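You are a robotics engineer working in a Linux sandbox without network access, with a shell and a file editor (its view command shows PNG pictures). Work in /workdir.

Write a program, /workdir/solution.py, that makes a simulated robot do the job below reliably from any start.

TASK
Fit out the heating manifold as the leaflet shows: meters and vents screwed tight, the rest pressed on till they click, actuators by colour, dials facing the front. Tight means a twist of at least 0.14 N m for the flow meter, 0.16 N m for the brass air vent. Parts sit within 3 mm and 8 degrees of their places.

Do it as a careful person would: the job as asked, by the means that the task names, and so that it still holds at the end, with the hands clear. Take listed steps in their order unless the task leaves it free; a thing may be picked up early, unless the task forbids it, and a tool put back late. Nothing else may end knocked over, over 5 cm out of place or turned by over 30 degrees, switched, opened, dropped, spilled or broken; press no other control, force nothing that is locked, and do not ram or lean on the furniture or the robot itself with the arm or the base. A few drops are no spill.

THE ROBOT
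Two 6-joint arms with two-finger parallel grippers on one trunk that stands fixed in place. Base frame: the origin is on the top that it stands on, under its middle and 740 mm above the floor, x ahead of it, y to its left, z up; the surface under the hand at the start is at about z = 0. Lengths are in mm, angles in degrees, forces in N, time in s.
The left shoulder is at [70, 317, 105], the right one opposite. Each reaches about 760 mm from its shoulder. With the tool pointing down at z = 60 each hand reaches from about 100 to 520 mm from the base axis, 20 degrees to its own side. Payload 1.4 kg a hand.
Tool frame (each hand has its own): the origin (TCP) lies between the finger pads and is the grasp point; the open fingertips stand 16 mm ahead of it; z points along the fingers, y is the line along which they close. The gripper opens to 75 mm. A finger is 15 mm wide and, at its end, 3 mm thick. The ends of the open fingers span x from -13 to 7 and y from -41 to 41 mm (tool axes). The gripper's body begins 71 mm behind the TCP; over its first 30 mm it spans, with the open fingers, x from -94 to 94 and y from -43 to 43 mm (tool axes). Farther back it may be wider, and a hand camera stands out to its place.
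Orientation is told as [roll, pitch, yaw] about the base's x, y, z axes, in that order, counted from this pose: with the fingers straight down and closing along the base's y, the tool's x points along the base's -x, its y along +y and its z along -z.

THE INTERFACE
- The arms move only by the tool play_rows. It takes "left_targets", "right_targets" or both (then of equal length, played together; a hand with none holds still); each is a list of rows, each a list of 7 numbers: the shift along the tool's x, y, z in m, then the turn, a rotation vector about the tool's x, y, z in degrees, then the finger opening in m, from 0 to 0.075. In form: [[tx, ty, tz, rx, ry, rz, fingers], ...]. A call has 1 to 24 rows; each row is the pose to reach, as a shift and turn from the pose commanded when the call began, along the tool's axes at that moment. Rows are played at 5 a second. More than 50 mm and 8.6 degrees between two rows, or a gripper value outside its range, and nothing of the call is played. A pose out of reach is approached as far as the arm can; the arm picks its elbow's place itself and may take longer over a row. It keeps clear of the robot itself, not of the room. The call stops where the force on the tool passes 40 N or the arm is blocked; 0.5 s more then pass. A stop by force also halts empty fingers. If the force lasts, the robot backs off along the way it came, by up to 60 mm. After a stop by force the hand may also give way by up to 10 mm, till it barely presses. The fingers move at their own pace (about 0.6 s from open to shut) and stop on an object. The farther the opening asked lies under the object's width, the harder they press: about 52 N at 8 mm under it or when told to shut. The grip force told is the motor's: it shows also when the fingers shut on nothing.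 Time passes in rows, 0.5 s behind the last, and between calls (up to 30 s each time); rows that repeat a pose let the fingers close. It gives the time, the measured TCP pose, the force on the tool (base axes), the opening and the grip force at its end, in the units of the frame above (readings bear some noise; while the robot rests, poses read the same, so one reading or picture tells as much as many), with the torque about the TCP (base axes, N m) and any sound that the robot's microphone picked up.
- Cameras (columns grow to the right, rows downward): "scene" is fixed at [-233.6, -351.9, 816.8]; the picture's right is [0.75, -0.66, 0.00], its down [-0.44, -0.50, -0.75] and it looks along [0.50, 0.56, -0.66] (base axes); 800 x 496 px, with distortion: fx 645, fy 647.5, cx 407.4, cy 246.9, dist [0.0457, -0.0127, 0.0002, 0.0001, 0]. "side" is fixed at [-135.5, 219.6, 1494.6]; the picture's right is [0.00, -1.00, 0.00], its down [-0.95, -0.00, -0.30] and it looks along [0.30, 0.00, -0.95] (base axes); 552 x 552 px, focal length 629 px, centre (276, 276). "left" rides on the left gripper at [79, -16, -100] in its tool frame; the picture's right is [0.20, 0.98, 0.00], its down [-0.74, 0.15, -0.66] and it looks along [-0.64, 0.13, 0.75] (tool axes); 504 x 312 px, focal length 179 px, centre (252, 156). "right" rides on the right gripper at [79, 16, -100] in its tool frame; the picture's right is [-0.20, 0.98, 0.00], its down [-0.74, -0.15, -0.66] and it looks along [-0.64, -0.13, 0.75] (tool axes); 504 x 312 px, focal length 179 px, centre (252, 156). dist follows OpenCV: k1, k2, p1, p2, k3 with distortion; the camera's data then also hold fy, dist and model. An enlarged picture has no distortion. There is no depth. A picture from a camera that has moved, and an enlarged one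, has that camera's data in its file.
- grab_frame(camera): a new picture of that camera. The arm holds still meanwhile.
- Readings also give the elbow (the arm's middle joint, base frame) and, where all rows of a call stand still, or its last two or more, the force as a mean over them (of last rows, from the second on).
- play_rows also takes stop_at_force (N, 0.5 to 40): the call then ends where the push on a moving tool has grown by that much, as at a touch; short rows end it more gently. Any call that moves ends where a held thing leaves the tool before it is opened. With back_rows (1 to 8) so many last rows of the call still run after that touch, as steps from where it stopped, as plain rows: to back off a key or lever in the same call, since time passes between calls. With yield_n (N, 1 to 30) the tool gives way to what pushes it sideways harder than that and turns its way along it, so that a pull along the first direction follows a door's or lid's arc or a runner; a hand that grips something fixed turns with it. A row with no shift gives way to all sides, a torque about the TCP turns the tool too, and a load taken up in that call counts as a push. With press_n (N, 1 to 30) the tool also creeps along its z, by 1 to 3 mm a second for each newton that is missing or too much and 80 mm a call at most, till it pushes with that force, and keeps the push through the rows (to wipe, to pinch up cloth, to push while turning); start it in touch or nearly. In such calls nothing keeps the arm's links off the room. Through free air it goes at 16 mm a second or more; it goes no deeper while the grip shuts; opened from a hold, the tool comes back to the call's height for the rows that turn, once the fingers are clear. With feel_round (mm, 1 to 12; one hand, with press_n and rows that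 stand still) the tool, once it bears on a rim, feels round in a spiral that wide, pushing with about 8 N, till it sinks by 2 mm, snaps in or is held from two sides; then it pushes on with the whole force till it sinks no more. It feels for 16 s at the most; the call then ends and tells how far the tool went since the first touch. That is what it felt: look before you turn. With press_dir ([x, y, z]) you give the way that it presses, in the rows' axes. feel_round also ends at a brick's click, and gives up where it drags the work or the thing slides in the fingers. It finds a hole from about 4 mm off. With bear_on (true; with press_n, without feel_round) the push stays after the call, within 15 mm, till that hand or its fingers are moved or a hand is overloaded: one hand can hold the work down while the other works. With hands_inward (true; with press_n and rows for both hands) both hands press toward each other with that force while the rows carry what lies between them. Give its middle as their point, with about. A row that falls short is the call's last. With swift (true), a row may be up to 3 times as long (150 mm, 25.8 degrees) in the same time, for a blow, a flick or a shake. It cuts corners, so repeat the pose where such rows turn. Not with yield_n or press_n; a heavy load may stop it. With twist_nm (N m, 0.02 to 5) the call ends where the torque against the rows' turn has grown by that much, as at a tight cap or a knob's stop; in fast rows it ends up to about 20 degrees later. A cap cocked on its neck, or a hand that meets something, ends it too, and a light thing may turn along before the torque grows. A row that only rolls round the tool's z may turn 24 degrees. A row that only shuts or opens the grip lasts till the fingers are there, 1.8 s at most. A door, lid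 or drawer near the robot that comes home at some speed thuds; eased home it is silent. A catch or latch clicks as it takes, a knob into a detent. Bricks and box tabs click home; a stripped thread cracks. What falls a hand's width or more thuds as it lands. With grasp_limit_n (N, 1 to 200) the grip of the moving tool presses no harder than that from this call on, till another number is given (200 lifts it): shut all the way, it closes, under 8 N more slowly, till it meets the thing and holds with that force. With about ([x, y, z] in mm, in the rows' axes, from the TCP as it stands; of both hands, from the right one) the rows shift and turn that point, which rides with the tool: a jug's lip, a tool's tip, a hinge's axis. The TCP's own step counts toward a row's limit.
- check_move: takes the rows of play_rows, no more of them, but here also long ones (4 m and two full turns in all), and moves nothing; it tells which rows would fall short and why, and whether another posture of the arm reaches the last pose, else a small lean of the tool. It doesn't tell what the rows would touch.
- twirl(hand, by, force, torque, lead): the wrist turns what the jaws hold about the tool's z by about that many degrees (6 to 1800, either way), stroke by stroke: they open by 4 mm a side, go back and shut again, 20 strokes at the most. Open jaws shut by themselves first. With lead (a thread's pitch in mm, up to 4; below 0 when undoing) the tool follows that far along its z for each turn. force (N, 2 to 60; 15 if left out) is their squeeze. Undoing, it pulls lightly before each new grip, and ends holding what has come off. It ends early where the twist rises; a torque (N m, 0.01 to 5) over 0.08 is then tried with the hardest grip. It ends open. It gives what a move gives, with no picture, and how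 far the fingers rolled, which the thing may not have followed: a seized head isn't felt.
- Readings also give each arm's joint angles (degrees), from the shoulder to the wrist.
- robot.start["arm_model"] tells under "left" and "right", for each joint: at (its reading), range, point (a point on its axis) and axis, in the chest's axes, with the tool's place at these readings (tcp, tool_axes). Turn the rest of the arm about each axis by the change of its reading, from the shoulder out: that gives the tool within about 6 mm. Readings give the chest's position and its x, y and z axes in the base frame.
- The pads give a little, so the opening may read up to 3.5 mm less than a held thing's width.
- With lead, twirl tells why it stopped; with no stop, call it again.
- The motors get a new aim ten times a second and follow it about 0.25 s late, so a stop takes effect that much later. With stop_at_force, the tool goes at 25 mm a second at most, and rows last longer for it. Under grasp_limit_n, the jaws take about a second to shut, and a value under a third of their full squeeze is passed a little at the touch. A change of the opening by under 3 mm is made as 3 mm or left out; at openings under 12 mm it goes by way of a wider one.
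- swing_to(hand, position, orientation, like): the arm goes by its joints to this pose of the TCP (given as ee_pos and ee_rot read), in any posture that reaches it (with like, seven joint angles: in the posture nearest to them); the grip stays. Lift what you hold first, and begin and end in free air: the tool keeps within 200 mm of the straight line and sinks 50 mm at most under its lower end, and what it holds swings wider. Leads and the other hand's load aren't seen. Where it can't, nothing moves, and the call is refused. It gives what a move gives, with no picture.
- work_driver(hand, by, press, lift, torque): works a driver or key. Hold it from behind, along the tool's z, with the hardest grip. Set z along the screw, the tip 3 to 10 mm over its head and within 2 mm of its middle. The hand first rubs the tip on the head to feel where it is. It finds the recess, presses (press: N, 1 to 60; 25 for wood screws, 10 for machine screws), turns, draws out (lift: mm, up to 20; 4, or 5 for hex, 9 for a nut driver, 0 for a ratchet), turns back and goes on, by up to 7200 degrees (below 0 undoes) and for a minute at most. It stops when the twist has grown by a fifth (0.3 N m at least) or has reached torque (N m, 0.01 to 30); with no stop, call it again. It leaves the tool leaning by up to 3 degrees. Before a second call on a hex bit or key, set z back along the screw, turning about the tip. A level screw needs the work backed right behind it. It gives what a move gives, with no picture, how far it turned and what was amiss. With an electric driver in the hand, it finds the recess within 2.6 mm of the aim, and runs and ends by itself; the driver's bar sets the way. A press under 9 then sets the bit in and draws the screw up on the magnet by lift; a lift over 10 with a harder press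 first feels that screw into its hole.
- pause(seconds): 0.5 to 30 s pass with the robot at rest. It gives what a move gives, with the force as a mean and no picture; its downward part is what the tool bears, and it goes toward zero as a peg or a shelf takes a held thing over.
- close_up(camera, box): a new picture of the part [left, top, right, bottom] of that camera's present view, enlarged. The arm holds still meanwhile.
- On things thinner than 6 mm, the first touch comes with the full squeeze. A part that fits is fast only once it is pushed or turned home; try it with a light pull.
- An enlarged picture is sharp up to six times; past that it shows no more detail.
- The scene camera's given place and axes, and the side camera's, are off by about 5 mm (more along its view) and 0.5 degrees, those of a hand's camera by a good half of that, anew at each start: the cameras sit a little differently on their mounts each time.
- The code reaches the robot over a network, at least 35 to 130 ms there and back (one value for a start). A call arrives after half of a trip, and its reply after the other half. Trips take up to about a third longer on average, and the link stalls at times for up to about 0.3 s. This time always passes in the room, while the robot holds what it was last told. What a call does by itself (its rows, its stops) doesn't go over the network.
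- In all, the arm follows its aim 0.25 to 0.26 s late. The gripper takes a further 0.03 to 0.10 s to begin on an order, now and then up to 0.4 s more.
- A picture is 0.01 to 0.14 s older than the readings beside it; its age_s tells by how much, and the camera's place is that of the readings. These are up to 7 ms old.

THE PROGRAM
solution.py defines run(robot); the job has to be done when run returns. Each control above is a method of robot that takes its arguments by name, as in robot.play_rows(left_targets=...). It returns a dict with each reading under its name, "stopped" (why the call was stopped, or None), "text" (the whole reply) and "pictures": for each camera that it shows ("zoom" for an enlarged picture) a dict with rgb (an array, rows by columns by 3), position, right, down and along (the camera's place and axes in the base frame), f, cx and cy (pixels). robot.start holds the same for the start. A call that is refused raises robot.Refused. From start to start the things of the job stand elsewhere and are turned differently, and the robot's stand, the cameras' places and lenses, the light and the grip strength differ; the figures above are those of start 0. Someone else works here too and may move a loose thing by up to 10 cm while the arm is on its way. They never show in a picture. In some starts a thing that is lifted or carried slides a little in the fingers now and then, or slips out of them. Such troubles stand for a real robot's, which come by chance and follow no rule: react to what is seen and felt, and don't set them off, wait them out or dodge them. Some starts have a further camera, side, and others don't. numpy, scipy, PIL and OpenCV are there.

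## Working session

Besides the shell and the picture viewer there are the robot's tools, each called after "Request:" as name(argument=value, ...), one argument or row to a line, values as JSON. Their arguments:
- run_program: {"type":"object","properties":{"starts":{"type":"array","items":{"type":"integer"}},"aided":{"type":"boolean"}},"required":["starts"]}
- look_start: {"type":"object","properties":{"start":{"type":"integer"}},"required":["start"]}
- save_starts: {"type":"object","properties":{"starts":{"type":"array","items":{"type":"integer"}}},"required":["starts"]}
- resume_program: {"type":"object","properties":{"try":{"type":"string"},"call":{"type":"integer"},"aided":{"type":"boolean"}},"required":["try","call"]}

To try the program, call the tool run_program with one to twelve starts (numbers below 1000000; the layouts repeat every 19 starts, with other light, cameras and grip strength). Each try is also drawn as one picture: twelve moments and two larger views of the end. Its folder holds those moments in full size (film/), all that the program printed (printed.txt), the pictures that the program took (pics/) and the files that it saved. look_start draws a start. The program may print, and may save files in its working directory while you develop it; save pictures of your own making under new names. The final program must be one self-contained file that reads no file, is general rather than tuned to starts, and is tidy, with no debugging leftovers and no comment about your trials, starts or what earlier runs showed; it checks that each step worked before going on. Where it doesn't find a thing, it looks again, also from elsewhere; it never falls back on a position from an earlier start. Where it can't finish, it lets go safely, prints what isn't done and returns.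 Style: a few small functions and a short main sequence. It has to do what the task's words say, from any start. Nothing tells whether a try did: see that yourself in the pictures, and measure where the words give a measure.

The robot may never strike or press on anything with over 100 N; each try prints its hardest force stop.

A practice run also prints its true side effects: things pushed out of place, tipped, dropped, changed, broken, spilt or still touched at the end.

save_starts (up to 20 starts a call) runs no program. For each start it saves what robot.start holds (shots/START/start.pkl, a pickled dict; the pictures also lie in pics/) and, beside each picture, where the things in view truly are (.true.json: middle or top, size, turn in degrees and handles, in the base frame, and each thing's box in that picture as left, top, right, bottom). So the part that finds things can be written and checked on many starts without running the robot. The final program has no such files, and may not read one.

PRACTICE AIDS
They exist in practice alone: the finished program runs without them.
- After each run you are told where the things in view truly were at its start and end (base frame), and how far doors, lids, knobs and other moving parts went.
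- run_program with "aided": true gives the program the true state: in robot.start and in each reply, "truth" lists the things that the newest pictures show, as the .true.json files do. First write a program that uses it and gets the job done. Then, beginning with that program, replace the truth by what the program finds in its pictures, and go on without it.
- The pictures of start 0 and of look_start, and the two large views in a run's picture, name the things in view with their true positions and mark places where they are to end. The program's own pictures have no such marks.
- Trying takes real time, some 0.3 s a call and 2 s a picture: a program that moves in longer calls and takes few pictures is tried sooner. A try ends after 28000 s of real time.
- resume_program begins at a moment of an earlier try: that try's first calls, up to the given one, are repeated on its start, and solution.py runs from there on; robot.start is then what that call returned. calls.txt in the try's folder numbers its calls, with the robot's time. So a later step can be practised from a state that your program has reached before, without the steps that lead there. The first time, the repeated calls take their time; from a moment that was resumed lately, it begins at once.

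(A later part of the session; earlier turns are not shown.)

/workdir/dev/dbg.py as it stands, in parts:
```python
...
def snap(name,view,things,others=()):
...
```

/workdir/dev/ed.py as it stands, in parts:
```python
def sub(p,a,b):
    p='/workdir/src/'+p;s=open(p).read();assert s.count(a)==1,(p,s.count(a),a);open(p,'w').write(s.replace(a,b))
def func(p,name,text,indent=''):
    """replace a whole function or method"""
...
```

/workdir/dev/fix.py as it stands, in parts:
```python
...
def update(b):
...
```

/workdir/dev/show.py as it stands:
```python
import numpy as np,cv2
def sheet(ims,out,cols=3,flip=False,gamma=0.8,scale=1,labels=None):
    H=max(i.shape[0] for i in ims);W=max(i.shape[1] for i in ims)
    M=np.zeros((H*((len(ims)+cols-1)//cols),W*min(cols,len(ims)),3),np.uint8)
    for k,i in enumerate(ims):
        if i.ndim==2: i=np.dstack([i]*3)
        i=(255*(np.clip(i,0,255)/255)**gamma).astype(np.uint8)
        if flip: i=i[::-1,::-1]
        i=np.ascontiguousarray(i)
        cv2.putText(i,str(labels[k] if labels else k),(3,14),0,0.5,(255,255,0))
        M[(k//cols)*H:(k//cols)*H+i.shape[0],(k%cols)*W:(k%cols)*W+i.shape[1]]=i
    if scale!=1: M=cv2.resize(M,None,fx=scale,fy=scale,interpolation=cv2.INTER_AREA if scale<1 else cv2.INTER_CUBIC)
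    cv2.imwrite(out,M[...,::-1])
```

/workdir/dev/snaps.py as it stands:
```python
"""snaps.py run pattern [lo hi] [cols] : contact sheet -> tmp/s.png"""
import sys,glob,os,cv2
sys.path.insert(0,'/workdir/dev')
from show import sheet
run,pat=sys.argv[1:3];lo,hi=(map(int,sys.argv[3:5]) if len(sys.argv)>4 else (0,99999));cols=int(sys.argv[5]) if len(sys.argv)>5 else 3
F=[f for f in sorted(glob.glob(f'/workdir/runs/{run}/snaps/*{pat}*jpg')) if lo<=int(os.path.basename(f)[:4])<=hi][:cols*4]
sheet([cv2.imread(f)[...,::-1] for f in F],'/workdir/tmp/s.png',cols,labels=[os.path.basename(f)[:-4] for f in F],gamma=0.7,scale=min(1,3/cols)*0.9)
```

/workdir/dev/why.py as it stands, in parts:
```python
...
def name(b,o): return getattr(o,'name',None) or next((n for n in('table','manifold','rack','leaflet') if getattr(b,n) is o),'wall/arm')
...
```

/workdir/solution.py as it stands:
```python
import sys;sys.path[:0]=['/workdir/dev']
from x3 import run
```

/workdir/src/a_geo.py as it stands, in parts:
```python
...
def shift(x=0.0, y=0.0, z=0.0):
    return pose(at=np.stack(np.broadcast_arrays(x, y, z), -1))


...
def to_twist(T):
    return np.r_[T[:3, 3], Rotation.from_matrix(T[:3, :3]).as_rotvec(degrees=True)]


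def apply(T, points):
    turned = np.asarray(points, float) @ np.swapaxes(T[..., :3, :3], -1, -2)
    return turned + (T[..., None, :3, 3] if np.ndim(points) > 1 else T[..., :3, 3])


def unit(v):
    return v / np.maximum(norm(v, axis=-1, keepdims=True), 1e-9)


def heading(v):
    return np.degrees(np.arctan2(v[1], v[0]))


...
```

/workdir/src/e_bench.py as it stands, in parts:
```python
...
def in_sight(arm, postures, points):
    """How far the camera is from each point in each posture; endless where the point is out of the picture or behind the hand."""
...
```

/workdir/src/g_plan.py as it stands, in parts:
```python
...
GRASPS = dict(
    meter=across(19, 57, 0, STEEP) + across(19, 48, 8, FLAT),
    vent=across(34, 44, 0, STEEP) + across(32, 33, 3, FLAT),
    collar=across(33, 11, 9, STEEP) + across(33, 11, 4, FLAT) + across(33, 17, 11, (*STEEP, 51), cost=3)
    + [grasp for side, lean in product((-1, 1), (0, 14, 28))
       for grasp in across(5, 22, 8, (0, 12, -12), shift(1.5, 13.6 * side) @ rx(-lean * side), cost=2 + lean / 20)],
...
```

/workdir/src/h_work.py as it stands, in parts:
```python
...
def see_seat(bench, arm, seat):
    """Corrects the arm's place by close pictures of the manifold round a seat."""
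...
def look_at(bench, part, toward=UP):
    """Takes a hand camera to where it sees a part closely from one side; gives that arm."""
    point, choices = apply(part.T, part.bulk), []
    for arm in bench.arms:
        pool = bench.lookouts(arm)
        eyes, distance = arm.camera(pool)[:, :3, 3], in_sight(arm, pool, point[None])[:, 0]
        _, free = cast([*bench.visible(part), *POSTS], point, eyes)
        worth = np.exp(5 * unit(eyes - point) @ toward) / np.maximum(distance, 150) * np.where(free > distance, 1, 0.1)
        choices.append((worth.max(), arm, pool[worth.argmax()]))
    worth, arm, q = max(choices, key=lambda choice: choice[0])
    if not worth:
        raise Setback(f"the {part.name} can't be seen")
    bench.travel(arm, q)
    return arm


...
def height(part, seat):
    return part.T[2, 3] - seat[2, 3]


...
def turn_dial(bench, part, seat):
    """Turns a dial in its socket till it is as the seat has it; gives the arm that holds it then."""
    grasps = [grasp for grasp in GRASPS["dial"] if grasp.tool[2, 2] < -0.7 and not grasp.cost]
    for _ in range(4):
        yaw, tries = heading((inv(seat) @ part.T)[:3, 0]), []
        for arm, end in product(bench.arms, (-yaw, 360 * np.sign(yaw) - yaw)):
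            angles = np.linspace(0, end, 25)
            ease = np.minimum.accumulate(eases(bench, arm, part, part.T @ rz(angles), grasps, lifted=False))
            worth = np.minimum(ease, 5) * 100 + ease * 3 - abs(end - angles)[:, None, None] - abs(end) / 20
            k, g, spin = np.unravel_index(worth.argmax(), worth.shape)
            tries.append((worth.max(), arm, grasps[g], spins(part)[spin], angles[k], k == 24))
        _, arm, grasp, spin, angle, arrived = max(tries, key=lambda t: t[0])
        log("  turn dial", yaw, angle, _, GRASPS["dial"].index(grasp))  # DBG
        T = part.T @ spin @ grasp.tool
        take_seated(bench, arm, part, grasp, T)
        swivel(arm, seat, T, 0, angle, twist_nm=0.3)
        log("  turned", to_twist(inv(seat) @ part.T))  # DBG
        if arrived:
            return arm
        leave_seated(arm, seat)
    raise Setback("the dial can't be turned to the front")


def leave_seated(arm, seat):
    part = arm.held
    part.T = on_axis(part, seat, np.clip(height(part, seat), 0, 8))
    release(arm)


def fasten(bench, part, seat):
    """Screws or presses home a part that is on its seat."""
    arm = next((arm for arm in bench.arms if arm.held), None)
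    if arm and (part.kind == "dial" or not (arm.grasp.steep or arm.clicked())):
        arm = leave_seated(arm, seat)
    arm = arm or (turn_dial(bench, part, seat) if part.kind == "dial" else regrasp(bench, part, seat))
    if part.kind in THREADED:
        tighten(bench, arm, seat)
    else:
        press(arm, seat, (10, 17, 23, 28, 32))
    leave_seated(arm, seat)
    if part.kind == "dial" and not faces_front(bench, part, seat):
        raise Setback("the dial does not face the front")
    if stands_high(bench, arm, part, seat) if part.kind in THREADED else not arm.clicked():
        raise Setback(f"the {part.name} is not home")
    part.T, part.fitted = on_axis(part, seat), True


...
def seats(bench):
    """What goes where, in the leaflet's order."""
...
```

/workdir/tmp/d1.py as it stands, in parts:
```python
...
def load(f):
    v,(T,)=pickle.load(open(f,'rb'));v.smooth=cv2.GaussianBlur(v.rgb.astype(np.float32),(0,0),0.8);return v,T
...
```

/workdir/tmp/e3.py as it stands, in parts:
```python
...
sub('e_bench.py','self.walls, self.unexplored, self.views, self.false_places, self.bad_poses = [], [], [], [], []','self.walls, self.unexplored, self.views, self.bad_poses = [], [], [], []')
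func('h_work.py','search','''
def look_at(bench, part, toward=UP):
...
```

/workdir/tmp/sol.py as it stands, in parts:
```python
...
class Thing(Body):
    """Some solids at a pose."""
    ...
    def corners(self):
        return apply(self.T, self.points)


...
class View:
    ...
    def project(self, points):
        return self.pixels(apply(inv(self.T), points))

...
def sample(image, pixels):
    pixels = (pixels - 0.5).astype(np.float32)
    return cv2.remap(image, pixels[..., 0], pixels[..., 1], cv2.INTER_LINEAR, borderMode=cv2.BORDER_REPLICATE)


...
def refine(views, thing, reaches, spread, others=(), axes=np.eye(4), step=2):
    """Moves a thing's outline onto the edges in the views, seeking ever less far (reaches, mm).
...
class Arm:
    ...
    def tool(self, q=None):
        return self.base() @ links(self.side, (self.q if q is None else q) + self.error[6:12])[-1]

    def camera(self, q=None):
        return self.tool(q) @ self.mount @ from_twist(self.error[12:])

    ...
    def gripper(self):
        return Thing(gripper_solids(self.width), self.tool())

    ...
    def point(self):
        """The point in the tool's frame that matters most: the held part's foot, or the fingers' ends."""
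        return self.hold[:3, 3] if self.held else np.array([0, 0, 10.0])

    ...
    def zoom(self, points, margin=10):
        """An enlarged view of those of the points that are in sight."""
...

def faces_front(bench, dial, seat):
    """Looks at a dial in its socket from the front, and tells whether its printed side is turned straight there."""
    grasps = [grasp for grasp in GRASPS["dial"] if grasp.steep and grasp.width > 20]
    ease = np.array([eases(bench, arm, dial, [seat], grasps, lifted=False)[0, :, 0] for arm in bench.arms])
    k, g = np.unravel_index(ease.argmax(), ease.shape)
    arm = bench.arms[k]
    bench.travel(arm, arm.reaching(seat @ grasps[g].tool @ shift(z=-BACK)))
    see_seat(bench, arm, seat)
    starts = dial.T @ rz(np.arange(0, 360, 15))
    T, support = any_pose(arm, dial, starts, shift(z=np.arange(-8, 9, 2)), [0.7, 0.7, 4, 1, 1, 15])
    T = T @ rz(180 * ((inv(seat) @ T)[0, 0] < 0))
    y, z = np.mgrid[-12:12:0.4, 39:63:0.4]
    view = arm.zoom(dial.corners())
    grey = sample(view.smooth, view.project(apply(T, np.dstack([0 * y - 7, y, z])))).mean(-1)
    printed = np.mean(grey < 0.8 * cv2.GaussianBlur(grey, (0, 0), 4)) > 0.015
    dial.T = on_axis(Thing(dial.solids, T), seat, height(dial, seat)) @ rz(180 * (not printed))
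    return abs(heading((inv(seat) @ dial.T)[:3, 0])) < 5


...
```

```bash
cd /workdir; cat src/f_find.py; cat tmp/d2.py; cat dev/ed.py dev/lg.sh
```

```text
from e_bench import *
# ---------------------------------------------------------------- finding the parts

CELL = 3
RESTS = dict(meter=[ry(92), shift(z=18)], vent=[ry(87), shift(z=19)], collar=[shift(), ry(90)],
             actuator=[shift(), ry(90), ry(180)], handle=[rx(90), shift(), rx(180)], dial=[ry(-90), shift()])
MARKS = dict(meter=("glass", 60), vent=("brass", 40), collar=("red", 11), actuator=(None, 44), handle=(None, 12),
             dial=("mirror", 51))


def rests(part):
    """The poses in which a part can stand or lie (meters and vents stand in the rack), its middle over the origin."""
    return [shift(*-apply(T, part.middle)[:2], T[2, 3] - apply(T, part.points)[:, 2].min()) @ T for T in RESTS[part.kind]]


def all_round(part, T):
    """Whether a part looks the same however it is turned about the vertical."""
    return part.kind not in ("handle", "dial") and abs(T[2, 2]) > 0.9


def cells(bench, height, every=1):
    """A level sheet of points over the bench."""
    x, y = np.mgrid[-340:425:CELL * every, -640:660:CELL * every]
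    return apply(bench.manifold.T, np.dstack([x, y, np.full(x.shape, height)]))


def screens(bench):
    return [thing for thing in (bench.manifold, bench.leaflet, *POSTS) if thing.T is not None]


def top_view(bench, views, height):
    """How the tone of each cell differs from that of its surroundings, merged from the views."""
    points, total, weight = cells(bench, height), 0, 0
    for view in views:
        worth = view.worth(points, screens(bench))
        total, weight = total + worth[..., None] * np.log(sample(view.smooth, view.project(points)) + 6), weight + worth
    seen = weight > 0.003
    merged = np.exp(total / np.maximum(weight, 1e-9)[..., None]) - 6
    merged[~seen] = np.median(merged[seen], axis=0)
    return (tone(merged) - tone(cv2.medianBlur(merged.clip(0, 255).astype(np.uint8), 41))) * seen[..., None]


def resemblance(change, tones, mirror):
    """How much better these tones explain a change of tone than the bare table does, and the most that they could."""
    expected = tones - TONES["table"]
    if mirror:
        change, expected = (v - 0.85 * v.mean(-1, keepdims=True) for v in (change, expected))
    return norm(change, axis=-1) - norm(change - expected, axis=-1), norm(expected, axis=-1)


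def patches(change, paint):
    """How clearly each cell of a top view lies in a patch of this paint."""
    gained, most = resemblance(change, TONES[paint], paint == "mirror")
    return cv2.GaussianBlur(np.maximum(gained / most, -0.3).astype(np.float32), (0, 0), 5 / CELL)


def peaks(points, match):
    top = (match == cv2.dilate(match, np.ones((13, 13)))) & (match > 0.05)
    return points[top][np.argsort(-match[top])]


def best_views(views, point, things, count):
    around = point + box((-28, 0, 28), (-28, 0, 28), (5,))[None]
    worth = np.array([view.worth(around, things)[0] for view in views])
    worth = np.minimum(worth.max(1), 0.6) * (worth > 0).mean(1) ** 5
    return [views[k] for k in np.argsort(-worth)[:count] if worth[k] > 0.15 * worth.max()]


def colour_evidence(view, thing, others):
    """How much better a thing explains the colours in a view than the bare bench does, and the most that it could."""
    middle, across = thing.centre(), view.T[:3, :2].T
    points = middle + grid(*[np.linspace(-1.4, 1.4, 32) * thing.radius] * 2).T @ across
    points = points[view.shows(view.project(points))]
    first, _ = cast([thing, *others, *view.gripper], view.T[:3, 3], points)
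    own = np.array([solid in thing.solids for solid in first], bool)
    if not own.any() or all(first):
        return 0.0, 1e-6
    tones = sample(view.tones(1), view.project(points)[None])[0]
    change = tones[own] - np.median(tones[~first.astype(bool)], axis=0)
    paints = [solid.paint for solid in first[own]]
    evidence = resemblance(change, np.array([TONES[paint] for paint in paints]), "mirror" in paints)
    return np.sum(evidence, axis=1) * (thing.radius * 2.8 / 31) ** 2


def racked(T):
    return 12 < T[2, 3] < 30 and T[2, 2] > 0.9


def has_room(part, T, others):
    return clearance(others, balls_at(shift(z=10 * racked(T)) @ T, part.balls)[None])[0] > -7


def fit_at(views, part, rest, place, others):
    """The best pose of a part that rests with its mark near a place, and how well the views bear it out."""
    trial, tries = Thing(part.solids), []
    x, y = grid(*[range(-15, 16, 3)] * 2)
    for yaw in [0] if all_round(part, rest) else range(0, 360, 20):
        turned = rz(yaw) @ rest
        trial.T = shift(*(place - apply(turned, (0, 0, MARKS[part.kind][1])))[:2]) @ turned
        poses = shift(x, y) @ trial.T
        scores = sum(rate_poses(view, trial, poses, 2) for view in views[:3])
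        if has_room(part, poses[scores.argmax()], others):
            tries.append((scores.max(), poses[scores.argmax()]))
    found = [(None, 0, 0, 0)]
    for _, trial.T in sorted(tries, key=lambda t: -t[0])[:3]:
        trial.T, _ = refine(views, trial, [5, 4, 3], [6, 6, 1, 0.2, 0.2, 12], others, step=3)
        found.append((trial.T, *judge(views, trial, others)))
    return max(found, key=lambda f: f[1] * f[3])


def judge(views, thing, others):
    """How well views bear a thing out: edges, likeness of the colours and the weight of that evidence."""
    x, y = grid(*[(-4, -2, 0, 2, 4)] * 2)
    poses, edges, colours = shift(x, y) @ thing.T, [], []
    for view in views:
        scores = rate_poses(view, thing, poses, 1.5, [*others, *view.gripper], 3)
        edges.append(scores.max())
        colours.append(colour_evidence(view, Thing(thing.solids, poses[scores.argmax()]), others))
    gained, most = np.mean(colours, axis=0)
    return np.mean(edges), gained / most, gained


def likely_places(bench, top, part, rest, others, count):
    """Where a part's mark may be if it rests so: over the rack's holes, or where a top view has its paint."""
    paint, mark = MARKS[part.kind]
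    height = apply(rest, (0, 0, mark))[2]
    if racked(rest):
        places = apply(bench.rack.T, np.insert(RACK_HOLES[part.kind], 2, height, axis=1))
    else:
        height = 15 * round((height + 4) / 15)
        places = peaks(cells(bench, height), patches(top(height), paint or part.colour))
    return places[clearance(others, np.insert(places, 3, 0, axis=1)[:, None]) > 4][:count]


def sightings(bench, views, top, part, count):
    """Poses that a part may have, each with the weight of the evidence for it."""
    found, others = [], bench.visible() + POSTS
    for rest in rests(part):
        for place in likely_places(bench, top, part, rest, others + STAND, count):
            near = best_views(views, place, screens(bench), 4)
            if near:
                T, edges, likeness, weight = fit_at(near, part, rest, place, others)
                log(f"    {part.name} {place.round()} {edges:.2f} {likeness:.2f} {weight:.0f}")  # DBG
                if racked(rest) and edges > 0.35:
                    found.append((edges * max(weight, 200), T))
                elif edges > 0.3 and edges * likeness > (0.05 if part.kind in RACK_HOLES else 0.12):
                    found.append((edges * weight * (0.4 if part.kind == "dial" and T[2, 2] > 0.9 else 1), T))
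    return found


def locate(bench):
    """Gives a place to each part without one that the survey's views show."""
    top = cache(partial(top_view, bench, bench.views))
    for greys in (False, True, True):
        missing = [part for part in bench.parts if part.T is None and (greys or part.kind != "dial")]
        found = [(weight, name, T) for name, part in {part.name: part for part in missing}.items()
                 for weight, T in sightings(bench, bench.views, top, part, 4 + sum(p.name == name for p in missing))]
        for weight, name, T in sorted(found, key=lambda entry: -entry[0]):
            part = next((part for part in missing if part.name == name and part.T is None), None)
            if part and has_room(part, T, bench.visible()):
                part.T = T
                log("  found", name, part.centre().round(), weight)  # DBG


def find_leaflet(bench):
    leaflet, middle = bench.leaflet, bench.manifold.T @ shift(210, -330)
    leaflet.T = middle
    views = best_views(bench.views, middle[:3, 3], [bench.manifold], 5)
    x, y, yaw = grid(range(-60, 61, 5), range(-150, 151, 5), range(-14, 15, 2))
    poses = middle @ shift(x, y) @ rz(yaw)
    scores = sum(rate_poses(view, leaflet, poses, 3, [bench.manifold, *view.gripper], 8) for view in views)
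    leaflet.T = poses[scores.argmax()]
    log("leaflet", scores.max() / len(views), to_twist(inv(bench.manifold.T) @ leaflet.T))  # DBG


def find_rack(bench):
    """Finds the rack by the meters and vents that stand in it."""
    points, top = cells(bench, 60), top_view(bench, bench.views, 60)
    match = dict(meter=patches(top, "glass"), vent=patches(top, "brass"))
    anchors = peaks(points, match["meter"])[:12]
    k, x, y, yaw = grid(range(len(anchors)), (-4, 0, 4), (-4, 0, 4), range(-60, 61, 2))
    poses = shift(*anchors[k.astype(int), :2].T) @ shift(x, y) @ rz(yaw) @ shift(64)
    scores = 0
    for kind, holes in RACK_HOLES.items():
        at = apply(inv(bench.manifold.T) @ poses, np.insert(holes, 2, 0, axis=1))
        corner = apply(inv(bench.manifold.T), points[0, 0])
        scores = scores + sample(match[kind], (at - corner)[..., 1::-1] / CELL + 0.5).clip(-0.1, 0.4).sum(1)
    stock = {part: shift(*hole) @ rests(part)[1] for kind, holes in RACK_HOLES.items()
             for part, hole in zip((part for part in bench.parts if part.kind == kind), holes)}
    full = Thing(RACK + [Solid(s.paint, apply(T, s.points)) for part, T in stock.items() for s in part.solids],
                 poses[scores.argmax()])
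    views = best_views(bench.views, full.centre(), screens(bench), 5)
    bench.rack.T, _ = refine(views, full, [8, 6, 5, 4, 3], [6, 6, 0.5, 0.1, 0.1, 5], [bench.manifold], step=3)
    log("rack", scores.max(), _, to_twist(inv(bench.manifold.T) @ bench.rack.T))  # DBG
    for part, T in stock.items():
        part.T = bench.rack.T @ T


def tour(bench, points, views, most, enough=0.25):
    """Adds pictures to the views till a sheet of points has been seen well enough."""
    seen = sum((view.worth(points, screens(bench)) for view in views), np.zeros(points.shape[:2]))
    for arm in sorted(bench.arms, key=lambda arm: norm(points.mean((0, 1)) - arm.foot[:3, 3])):
        pool, flat = bench.lookouts(arm), points.reshape(-1, 3)
        gains = steepness(arm.camera(pool)[:, 2, 3:] - flat[:, 2], in_sight(arm, pool, flat))
        gains *= (norm(flat - arm.foot[:3, 3], axis=1) < 700) & (flat[:, 0] > 0)
        novelty = np.ones(len(pool))
        for _ in range(most):
            need = np.exp(-seen.ravel() / enough)
            worth = (need * (1 - np.exp(-gains / 0.25))).mean(1) * novelty
            if worth.max() < 0.006:
                break
            novelty = np.minimum(novelty, unlike(pool, pool[worth.argmax()]) / 60)
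            with suppress(Setback):
                bench.travel(arm, pool[worth.argmax()])
                views.append(arm.look())
                seen += views[-1].worth(points, screens(bench))
        bench.park(arm)


def read_labels(bench):
    """The colours of the rear bar's labels, from left to right."""
    spots = apply(bench.manifold.T @ BARS[1], np.array([box((-19.2,), (y - 17, y, y + 17), (57, 73)) for y in PORTS])[:, :, None])
    changes = np.zeros((4, 3))
    for view in bench.views:
        flat = spots.reshape(-1, 3)
        _, depth = cast([bench.manifold, *view.gripper], view.T[:3, 3], flat)
        clear = (depth > norm(flat - view.T[:3, 3], axis=1) - 1) & view.shows(view.project(flat))
        if clear.all() and view.T[0, 3] < flat[0, 0] - 60:
            tones = np.median(sample(view.tones(1), view.project(flat).reshape(4, -1, 2)), axis=1)
            changes += tones - tones.mean(0)
    return max(permutations(ZONES), key=lambda order: (changes * [TONES[colour] for colour in order]).sum())


def survey(bench):
    """Learns where everything is."""
    for _ in range(3):
        find_manifold(bench)
        bench.views = []
        for arm in bench.arms:
            bench.park(arm)
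        if all(calibrate(bench, arm) for arm in bench.arms):
            break
    else:
        raise Setback("the manifold was not found")
    for enough in (0.25, 1):
        tour(bench, cells(bench, 10, 12), bench.views, 12, enough)
        for part in bench.parts:
            part.T = None
        find_leaflet(bench)
        find_rack(bench)
        locate(bench)
        if all(part.T is not None for part in bench.parts):
            break
    bench.zones = read_labels(bench)
    bench.manifold = Thing(bench.manifold.solids + label_solids(bench.zones), bench.manifold.T)
    bench.unexplored = []
import sys;sys.path[:0]=['/workdir/tmp']
from d1 import *
import why
back=shift(z=51)@ry(90)
def model(k):
    S=part_solids('dial')
    if k>=1: S=S+[Solid('mirror',disc(20,-7.3,back))]
    if k==2: S=S+[Solid('mirror',disc(18.3,-7.35,back))]
    if k==3: S=S+[Solid('white',disc(18.3,-7.35,back))]
    return S
ims=[]
for run,n in (('049_start39',9999),('050_start42',9999),('047_start42',999),('047_start39',999),('047_start44',999)):
    b=why.state({'049':'047_start39','050':'047_start42'}.get(run[:3],run),n);S=seats(b)
    for f in sorted(glob.glob(f'runs/{run}/snaps/*.pkl')):
        v,T=load(f);seat=min((s for _,s in S[16:]),key=lambda s:norm(s[:3,3]-T[:3,3]));out=''
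        if norm(seat[:3,3]-T[:3,3])>15: continue
        others=[b.manifold,*v.gripper];e=apply(inv(seat),v.T[:3,3])-(0,0,51)
        for k in range(4):
            M=model(k);fits=[refine([v],Thing(M,seat@rz(y)),[4,3,2,1,.7],[1,1,4,1,1,15],others) for y in range(-80,81,20)]
            F,s=max(fits,key=lambda f:f[1]);t=to_twist(inv(seat)@F);out+=f' | {s:.2f} z{t[2]:4.1f} {t[5]:5.1f}'
            if k==2 and len(ims)<8 and run[:3]=='050': ims.append(crop(v,F,drawn(v,[Thing(M,F)],others)))
        print(run[:3],f[-8:-4],f'el {np.degrees(np.arctan2(e[2],norm(e[:2]))):.0f}',out)
sheet(ims,'tmp/s.png',4,gamma=0.7)
def sub(p,a,b):
    p='/workdir/src/'+p;s=open(p).read();assert s.count(a)==1,(p,s.count(a),a);open(p,'w').write(s.replace(a,b))
def func(p,name,text,indent=''):
    """replace a whole function or method"""
    import re
    p='/workdir/src/'+p;L=open(p).read().split('\n')
    i=next(k for k,l in enumerate(L) if l.startswith(indent+'def '+name+'('))
    j=next((k for k in range(i+1,len(L)) if L[k].strip() and len(L[k])-len(L[k].lstrip())<=len(indent)),len(L))
    while not L[j-1].strip(): j-=1
    new=text.strip('\n').split('\n') if text else []
    if not text:
        while j<len(L) and not L[j].strip(): j+=1
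    open(p,'w').write('\n'.join(L[:i]+new+L[j:]))
#!/bin/bash
# lg.sh run lo hi [extra grep -v]
r=$1; [ "$r" = last ] && r=$(ls /workdir/runs | tail -1)
awk -v a=${2:-0} -v b=${3:-99999} '$1>=a && $1<=b' /workdir/runs/$r/log.txt | grep -v -E "${4:-  miss|   back|^ *[0-9]+     [a-z]}" | cut -c1-${5:-160}
```

```bash
cd /workdir; cp -r src old/src_ctx_n; cat > tmp/e1.py <<'EOF'
import sys;sys.path[:0]=['/workdir/dev']
from ed import *
func('h_work.py','faces_front','''
def faces_front(bench, dial, seat):
    """Looks at a dial in its socket from the front, and tells whether its printed side is turned straight there."""
    arm = look_at(bench, dial, unit(apply(seat, (-1, 0, 2)) - seat[:3, 3]))
    see_seat(bench, arm, seat)
    view, others, level = arm.zoom(dial.corners(), 16), [bench.manifold, arm.gripper()], shift(z=height(dial, seat)) @ seat
    T, support = max((refine([view], Thing(dial.solids, level @ rz(yaw)), [4, 3, 2, 1, 0.7], [1, 1, 4, 1, 1, 15], others)
                      for yaw in range(-80, 81, 20)), key=lambda fit: fit[1])
    y, z = np.mgrid[-12:12:0.4, 39:63:0.4]
    grey = sample(view.smooth, view.project(apply(T, np.dstack([0 * y - 7, y, z])))).mean(-1)
    printed, yaw = np.mean(grey < 0.8 * cv2.GaussianBlur(grey, (0, 0), 4)) > 0.015, heading((inv(seat) @ T)[:3, 0])
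    log("  check dial", support, to_twist(inv(seat) @ T), "thought", heading((inv(seat) @ dial.T)[:3, 0]), "print", 100 * np.mean(grey < 0.8 * cv2.GaussianBlur(grey, (0, 0), 4)), "eye", apply(inv(seat), arm.camera()[:3, 3]).round() - (0, 0, 51))  # DBG
    snap("check dial", view, [Thing(dial.solids, T)], others)  # DBG
    dial.T = level @ rz(yaw + 180 * (abs(yaw) < 25 and not printed))
    return printed and abs(yaw) < 4.5
''')
sub('h_work.py','np.exp(5 * unit(eyes - point) @ toward)','np.exp(12 * unit(eyes - point) @ toward)')
sub('h_work.py','''    grasps = [grasp for grasp in GRASPS["dial"] if grasp.tool[2, 2] < -0.7 and not grasp.cost]
''','''    grasps = [grasp for grasp in GRASPS["dial"] if grasp.tool[2, 2] < -0.7 and not grasp.cost]
    by_faces = np.array([[grasp.width < 20] for grasp in grasps])
''')
sub('h_work.py','np.minimum(ease, 5) * 100 + ease * 3 - abs','np.minimum(ease, 5) * 100 + ease * 3 + 30 * by_faces - abs')
EOF
python tmp/e1.py; cat > dev/cfg.py <<'EOF'
import glob
states=glob.glob('/workdir/runs/047_start42/states/0334_end.pkl')
def exp(b,S):
    b.sounds.append('snap')
    for k in (16,17):
        seat=S[k][1];d=min((p for p in b.parts if p.kind=='dial'),key=lambda p:norm(p.T[:3,3]-seat[:3,3]));T0=d.T
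        for i in range(2): d.T=T0;faces_front(b,d,seat)
        for yaw in (8,-60,180) if k==16 else (-8,120):
            try:
                log('== to',yaw);a=turn_dial(b,d,seat@rz(yaw));leave_seated(a,seat);d.T=seat
                for i in range(4):
                    if faces_front(b,d,seat): break
                    a=turn_dial(b,d,seat);leave_seated(a,seat)
            except Setback as x: log('!!',x)
EOF
cat solution.py | head -5; grep -c . runs/047_start42/calls.txt; tail -3 runs/047_start42/calls.txt | cut -c1-200; head -3 runs/050_start42/log.txt | cut -c1-150; ls runs/047_start42/states | tail -2
```

```text
import sys;sys.path[:0]=['/workdir/dev']
from x3 import run
336
334 643.9 s close_up
335 647.1 s play_rows
336 649.3 s play_rows
 337   seat 0.88 [-0.2  0.3  2.2]
 340   check dial 0.56 [ 0.   0.2 -0.7 -0.3 -0.1  4.4] thought -1.03 print 11.42 eye [-67. -17.  75.]
 343   seat 0.94 [0.8 0.8 2.1]
0314_dial.pkl
0334_end.pkl
```

Request:
resume_program(
  try="047_start42",
  call=334,
)

```text
start 42: the program ran to its end; ended at 1181 s after 309 calls; force stops 0; side effects: none; picture: runs/051_start42/film.png
truly, at the start (base frame, mm): flow meter middle [271.0, -240.0, 53.0], turned -96.0 degrees; flow meter middle [264.0, -305.0, 53.0], turned -96.0 degrees; flow meter middle [257.0, -371.0, 53.0], turned -96.0 degrees; flow meter middle [334.0, -246.0, 53.0], turned -96.0 degrees; red locking collar middle [103.0, 119.0, 11.0], turned -7.0 degrees; red locking collar middle [122.0, 372.0, 11.0], turned 120.0 degrees; red locking collar middle [446.0, 363.0, 11.0], turned 126.0 degrees; red locking collar middle [676.0, 324.0, 11.0], turned 119.0 degrees; brass air vent middle [328.0, -312.0, 52.0], turned -96.0 degrees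; brass air vent middle [321.0, -377.0, 52.0], turned -96.0 degrees; green actuator middle [353.0, 279.0, 26.0], turned -112.0 degrees; yellow actuator middle [374.0, 435.0, 21.0], turned -69.0 degrees; purple actuator middle [464.0, 293.0, 21.0], turned -12.0 degrees; orange actuator middle [338.0, 365.0, 26.0], turned -88.0 degrees; red valve handle middle [484.0, 67.0, 9.0], turned -25.0 degrees; blue valve handle middle [454.0, 230.0, 9.0], turned 3.0 degrees
truly, at the end (base frame, mm): flow meter middle [271.0, -240.0, 53.0], turned -96.0 degrees; flow meter middle [264.0, -305.0, 53.0], turned -96.0 degrees; flow meter middle [257.0, -371.0, 53.0], turned -96.0 degrees; flow meter middle [334.0, -246.0, 53.0], turned -96.0 degrees; red locking collar middle [103.0, 119.0, 11.0], turned -7.0 degrees; red locking collar middle [122.0, 372.0, 11.0], turned 120.0 degrees; red locking collar middle [446.0, 363.0, 11.0], turned 126.0 degrees; red locking collar middle [676.0, 324.0, 11.0], turned 119.0 degrees; brass air vent middle [328.0, -312.0, 52.0], turned -96.0 degrees; brass air vent middle [321.0, -377.0, 52.0], turned -96.0 degrees; green actuator middle [353.0, 279.0, 26.0], turned -112.0 degrees; yellow actuator middle [374.0, 435.0, 21.0], turned -69.0 degrees; purple actuator middle [464.0, 293.0, 21.0], turned -12.0 degrees; orange actuator middle [338.0, 365.0, 26.0], turned -88.0 degrees; red valve handle middle [484.0, 67.0, 9.0], turned -25.0 degrees; blue valve handle middle [454.0, 230.0, 9.0], turned 3.0 degrees
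```

```bash
cd /workdir; dev/lg.sh last 0 9999 | grep -E "check dial|== to|turn dial|turned|!!" | cut -c1-150; python dev/snaps.py 051_start42 "check dial" 0 9999 4
```

```text
 338   check dial 0.58 [ 0.4  0.7  1.4 -0.3 -0.2  4.5] thought -1.03 print 5.94 eye [-61.  -6. 157.]
 343   check dial 0.52 [ 0.4  0.2  0.8 -0.   0.1  4.7] thought -1.03 print 9.31 eye [-78.   5. 133.]
 343 == to 8
 343   turn dial -3.27 3.27 561.89 6
 355   turned [-1.5 -1.9  0.3 -0.6  0.8 -0.4]
 361   check dial 0.64 [ 0.8  0.3 -0.2 -0.1 -0.8  8.4] thought 0.00 print 10.19 eye [-45.   1.  81.]
 361   turn dial 8.43 -8.43 561.03 6
 372   turned [-0.3 -0.6  1.4 -0.1 -1.1  0.5]
 378   check dial 0.61 [ 0.9 -0.1 -0.4  0.1 -0.9  1.9] thought 0.47 print 9.42 eye [-48.   9.  99.]
 378 == to -60
 378   turn dial 61.90 -61.90 559.11 6
 390   turned [-0.6  2.4 -1.9  0.6  0.3  0.3]
 397   check dial 0.51 [ -0.   -0.3  -0.5   0.1   0.  -58. ] thought 0.00 print 6.89 eye [-41.  10.  75.]
 397   turn dial -57.96 57.96 559.58 6
 414   turned [ 1.6 -0.1  0.5 -0.2 -0.  -1.3]
 421   check dial 0.69 [ 0.9 -0.4  0.   0.  -0.9 -0.9] thought -1.33 print 10.19 eye [-80.   3. 131.]
 421 == to 180
 421   turn dial 179.14 128.11 498.50 6
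 432   turned [ -1.1   0.6   1.1   0.6   1.  -53.1]
 434   turn dial -53.09 53.09 559.77 6
 450   turned [-0.3  1.2 -0.8  0.6 -0.3 -0.9]
 458   check dial 0.37 [ 0.5  0.4  2.2 -0.1  0.6 -1.8] thought 0.00 print 0.00 eye [-77.  18. 134.]
 458   turn dial 178.23 128.75 498.28 6
 471   turned [  0.9  -0.5  -2.3  -0.2  -0.5 -53.3]
 473   turn dial -53.26 53.26 559.81 6
 487   turned [ 0.2 -2.3 -2.8 -1.   0.2 -1. ]
 494   check dial 0.42 [-0.2  0.  -0.4  0.2  0.2 -8.3] thought -0.95 print 9.53 eye [-53.  18. 109.]
 494   turn dial -8.26 8.26 562.06 6
 508   turned [-0.   0.4 -1.4 -0.4 -0.5 -0.8]
 515   check dial 0.57 [ 0.7 -0.  -1.7  0.1 -0.7 -0.5] thought -0.83 print 9.78 eye [-72.  14. 133.]
 520   check dial 0.61 [0.3 0.4 0.7 0.  0.1 5. ] thought -1.30 print 7.06 eye [-83.  -0. 144.]
 525   check dial 0.44 [ 1.   0.   2.4 -0.  -0.   9.7] thought -1.30 print 11.39 eye [-58.  -5. 126.]
 525 == to -8
 525   turn dial 17.72 -17.72 561.84 6
 540   turned [0.9 3.2 3.8 0.7 0.2 0.8]
 547   check dial 0.51 [ 0.4 -0.   0.7 -0.   0.2 -7.4] thought 0.00 print 7.53 eye [-59.   8. 146.]
 547   turn dial -7.45 7.45 562.65 5
 561   turned [-0.2  1.2 -0.3 -0.2 -0.8 -0.6]
 568   check dial 0.56 [ 0.5 -0.1 -1.2  0.  -0.3 -1. ] thought -0.58 print 9.08 eye [-57.  -4. 107.]
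 568 == to 120
 568   turn dial -120.97 120.97 555.75 5
 582   turned [-0.3 -3.1  2.2 -1.1  1.   0. ]
 589   check dial 0.38 [  0.2  -0.5  -0.2  -0.2  -0.4 -59.9] thought 0.00 print 0.00 eye [-87.  -2. 182.]
 589   turn dial -59.86 59.86 559.86 5
 602   turned [ 1.  -2.3  1.2 -0.3 -0.5 -1.4]
 609   check dial 0.55 [ 0.6  0.1  1.5 -0.1  0.2 -1.3] thought -1.37 print 0.00 eye [-92.   2. 151.]
 609   turn dial 178.68 135.99 503.55 5
 621   turned [  3.    2.7   4.4   0.6  -1.  -45.7]
 623   turn dial -45.67 45.67 560.63 5
 635   turned [ 0.7 -0.   4.5 -0.1 -0.9 -1. ]
 643   check dial 0.57 [-0.5  0.   0.1  0.1  0.3 -1.9] thought -1.03 print 6.03 eye [-88.  -8. 162.]Traceback (most recent call last):
  File "/workdir/dev/snaps.py", line 7, in <module>
    sheet([cv2.imread(f)[...,::-1] for f in F],'/workdir/tmp/s.png',cols,labels=[os.path.basename(f)[:-4] for f in F],gamma=0.7,scale=min(1,3/cols)*0.9)
    ~~~~~^^^^^^^^^^^^^^^^^^^^^^^^^^^^^^^^^^^^^^^^^^^^^^^^^^^^^^^^^^^^^^^^^^^^^^^^^^^^^^^^^^^^^^^^^^^^^^^^^^^^^^^^^^^^^^^^^^^^^^^^^^^^^^^^^^^^^^^^^^^^^^^
  File "/workdir/dev/show.py", line 3, in sheet
    H=max(i.shape[0] for i in ims);W=max(i.shape[1] for i in ims)
ValueError: max() iterable argument is empty
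```

```bash
cd /workdir; ls runs/051_start42/snaps | grep -i check | head -30 | tr '\n' ' '; cat dev/pick.py | head -20; python dev/snaps.py 051_start42 "check" 480 570 3
```

```text
0338_check_dial.jpg 0343_check_dial.jpg 0361_check_dial.jpg 0378_check_dial.jpg 0397_check_dial.jpg 0421_check_dial.jpg 0458_check_dial.jpg 0494_check_dial.jpg 0515_check_dial.jpg 0520_check_dial.jpg 0525_check_dial.jpg 0547_check_dial.jpg 0568_check_dial.jpg 0589_check_dial.jpg 0609_check_dial.jpg 0643_check_dial.jpg """pick.py cols run:call[:pattern] ... -> tmp/s.png"""
import sys,glob,cv2
sys.path.insert(0,'/workdir/dev')
from show import sheet
F=[]
for a in sys.argv[2:]:
    r,c,*p=a.split(':');run=sorted(glob.glob(f'/workdir/runs/*_start{r}'))[-1]
    F+=sorted(glob.glob(f'{run}/snaps/{int(c):04d}_*{p[0] if p else ""}*jpg'))
cols=int(sys.argv[1])
sheet([cv2.imread(f)[...,::-1] for f in F],'/workdir/tmp/s.png',cols,labels=[f.split('/')[-3][9:]+' '+f.split('/')[-1][:-4] for f in F],gamma=0.7,scale=min(1,3/cols)*0.9)
```

View /workdir/tmp/s.png

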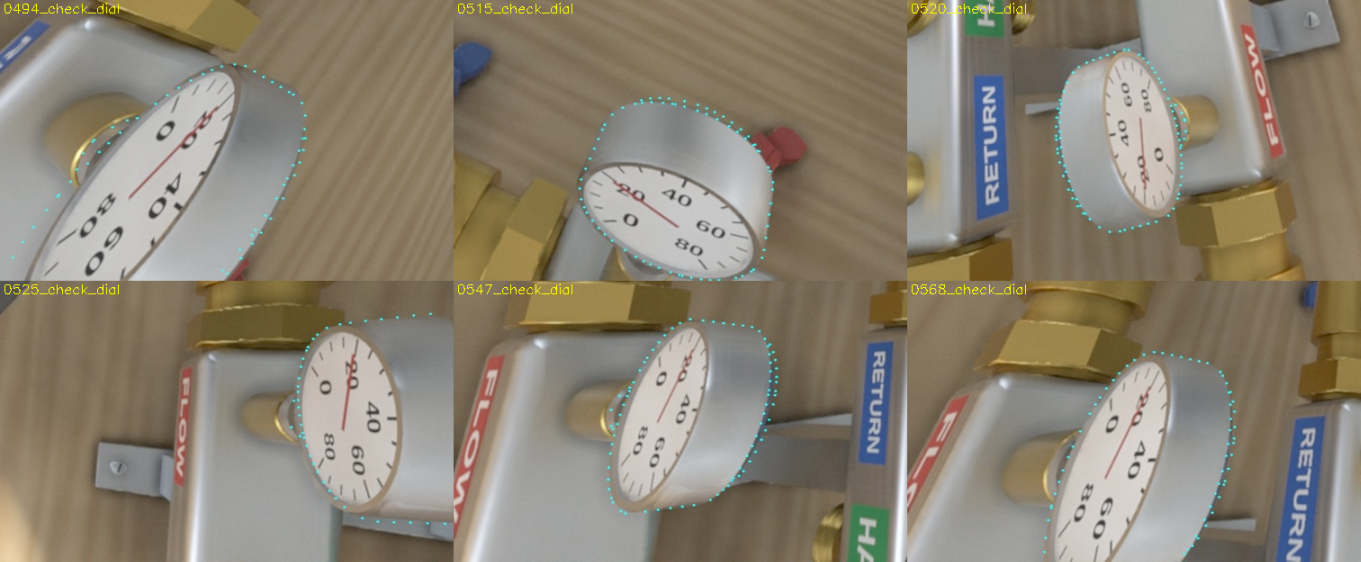

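```bash
cd /workdir; cat > tmp/e1.py <<'EOF'
import sys;sys.path[:0]=['/workdir/dev']
from ed import *
sub('h_work.py','in_sight(arm, pool, point[None])[:, 0]','in_sight(arm, pool, point + box(*[(-20, 20)] * 3)).mean(1)')
EOF
python tmp/e1.py; cat > tmp/t1.py <<'EOF'
import sys;sys.path[:0]=['/workdir/src','/workdir/dev']
from h_work import *
import pickle,fix,time
for L in range(19):
    b=fix.update(pickle.load(open(f'tmp/L{L}.pkl','rb')));S=seats(b);out=''
    class X(Exception): pass
    def tr(arm,q): arm.q=q
    b.travel=tr
    for k in (16,17):
        d=[p for p in b.parts if p.kind=='dial'][k-16];seat=S[k][1];d.T=seat
        for i in range(2):
            a=look_at(b,d,unit(apply(seat,(-1,0,2))-seat[:3,3]));e=apply(inv(seat),a.camera()[:3,3])-(0,0,51)
            px=a.view(a.lens).project(apply(seat,d.bulk))
            out+=f' | {a.name[0]} el {np.degrees(np.arctan2(e[2],norm(e[:2]))):.0f} az {heading(-e):4.0f} d {norm(e):.0f} {px.round().astype(int)}'
    print(L,out)
EOF
python tmp/t1.py 2>&1 | tail -20
```

```text
0  | l el 56 az   -4 d 244 [104 117] | l el 63 az   -8 d 172 [109  84] | l el 57 az    3 d 202 [250  86] | l el 72 az   14 d 167 [266  82]
1  | l el 62 az    8 d 169 [327  83] | l el 67 az    7 d 202 [412 134] | l el 69 az   12 d 168 [280  82] | l el 69 az  -18 d 197 [278  82]
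2  | l el 59 az    4 d 210 [177  56] | l el 61 az    3 d 200 [120 118] | l el 69 az   -0 d 231 [ 82 108] | l el 57 az    1 d 170 [277  76]
3  | r el 63 az    3 d 206 [108 129] | r el 69 az  -23 d 137 [111 101] | l el 59 az  -18 d 180 [290  75] | r el 61 az   10 d 220 [290  71]
4  | l el 64 az  -20 d 180 [317  66] | l el 60 az  -15 d 191 [187  84] | l el 67 az   12 d 166 [264  72] | l el 57 az   -7 d 171 [269  65]
5  | l el 66 az    0 d 171 [355  87] | l el 63 az   25 d 200 [374  73] | l el 57 az   -1 d 155 [108  91] | l el 60 az    3 d 184 [230  88]
6  | r el 61 az   -9 d 158 [122 103] | r el 60 az   17 d 171 [205  76] | r el 55 az   -3 d 188 [196  74] | r el 66 az   -0 d 184 [214  77]
7  | r el 60 az    1 d 205 [ 94 124] | r el 60 az    7 d 233 [194  67] | l el 70 az    6 d 195 [385 101] | r el 62 az   -2 d 197 [271  70]
8  | l el 69 az    2 d 175 [368  97] | l el 63 az   -2 d 175 [261  68] | l el 70 az   -0 d 209 [144  85] | l el 52 az    1 d 206 [224  91]
9  | r el 58 az  -17 d 180 [118 119] | r el 61 az    6 d 211 [176  75] | r el 70 az   -4 d 178 [110  84] | r el 60 az   12 d 196 [140  90]
10  | l el 57 az   -6 d 178 [404 124] | l el 60 az   -7 d 209 [ 91 114] | l el 69 az  -28 d 211 [334  80] | l el 65 az   -8 d 198 [198  74]
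11  | l el 71 az  -32 d 162 [124  83] | l el 57 az  -12 d 175 [405 102] | r el 66 az   -7 d 223 [106 102] | r el 56 az   19 d 174 [178  85]
12  | r el 71 az  -16 d 195 [356  97] | r el 64 az  -31 d 142 [131  72] | r el 66 az    1 d 210 [98 90] | r el 56 az    3 d 197 [102  85]
13  | l el 64 az   -6 d 190 [188  83] | l el 64 az   10 d 180 [294  75] | l el 57 az   18 d 168 [256  78] | l el 69 az    2 d 188 [308  77]
14  | l el 58 az   -6 d 175 [310  86] | r el 67 az    7 d 157 [100 115] | r el 66 az   -6 d 201 [264  79] | l el 56 az  -12 d 191 [386  75]
15  | r el 64 az  -15 d 164 [125  99] | l el 63 az    0 d 182 [332  75] | r el 71 az   13 d 153 [140  82] | l el 67 az    8 d 184 [349  86]
16  | r el 60 az    2 d 190 [193  72] | r el 57 az   15 d 198 [249  72] | r el 64 az   -3 d 207 [216  66] | r el 56 az   -1 d 204 [107  82]
17  | l el 60 az   -5 d 195 [407  96] | l el 53 az    2 d 186 [359  76] | l el 56 az   -1 d 167 [267  67] | l el 67 az   11 d 224 [176  62]
18  | l el 61 az   10 d 215 [255  74] | r el 60 az   11 d 204 [146  80] | l el 71 az   -9 d 196 [240  83] | l el 53 az    1 d 165 [225  71]
```

```bash
cd /workdir; echo "steps=range(18);halt=True" > dev/cfg.py; rm -rf runs/0[0-4]*/pics; df -h . | tail -1
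```

```text
/dev/vda        252G  8.2G   73G  11% /
```

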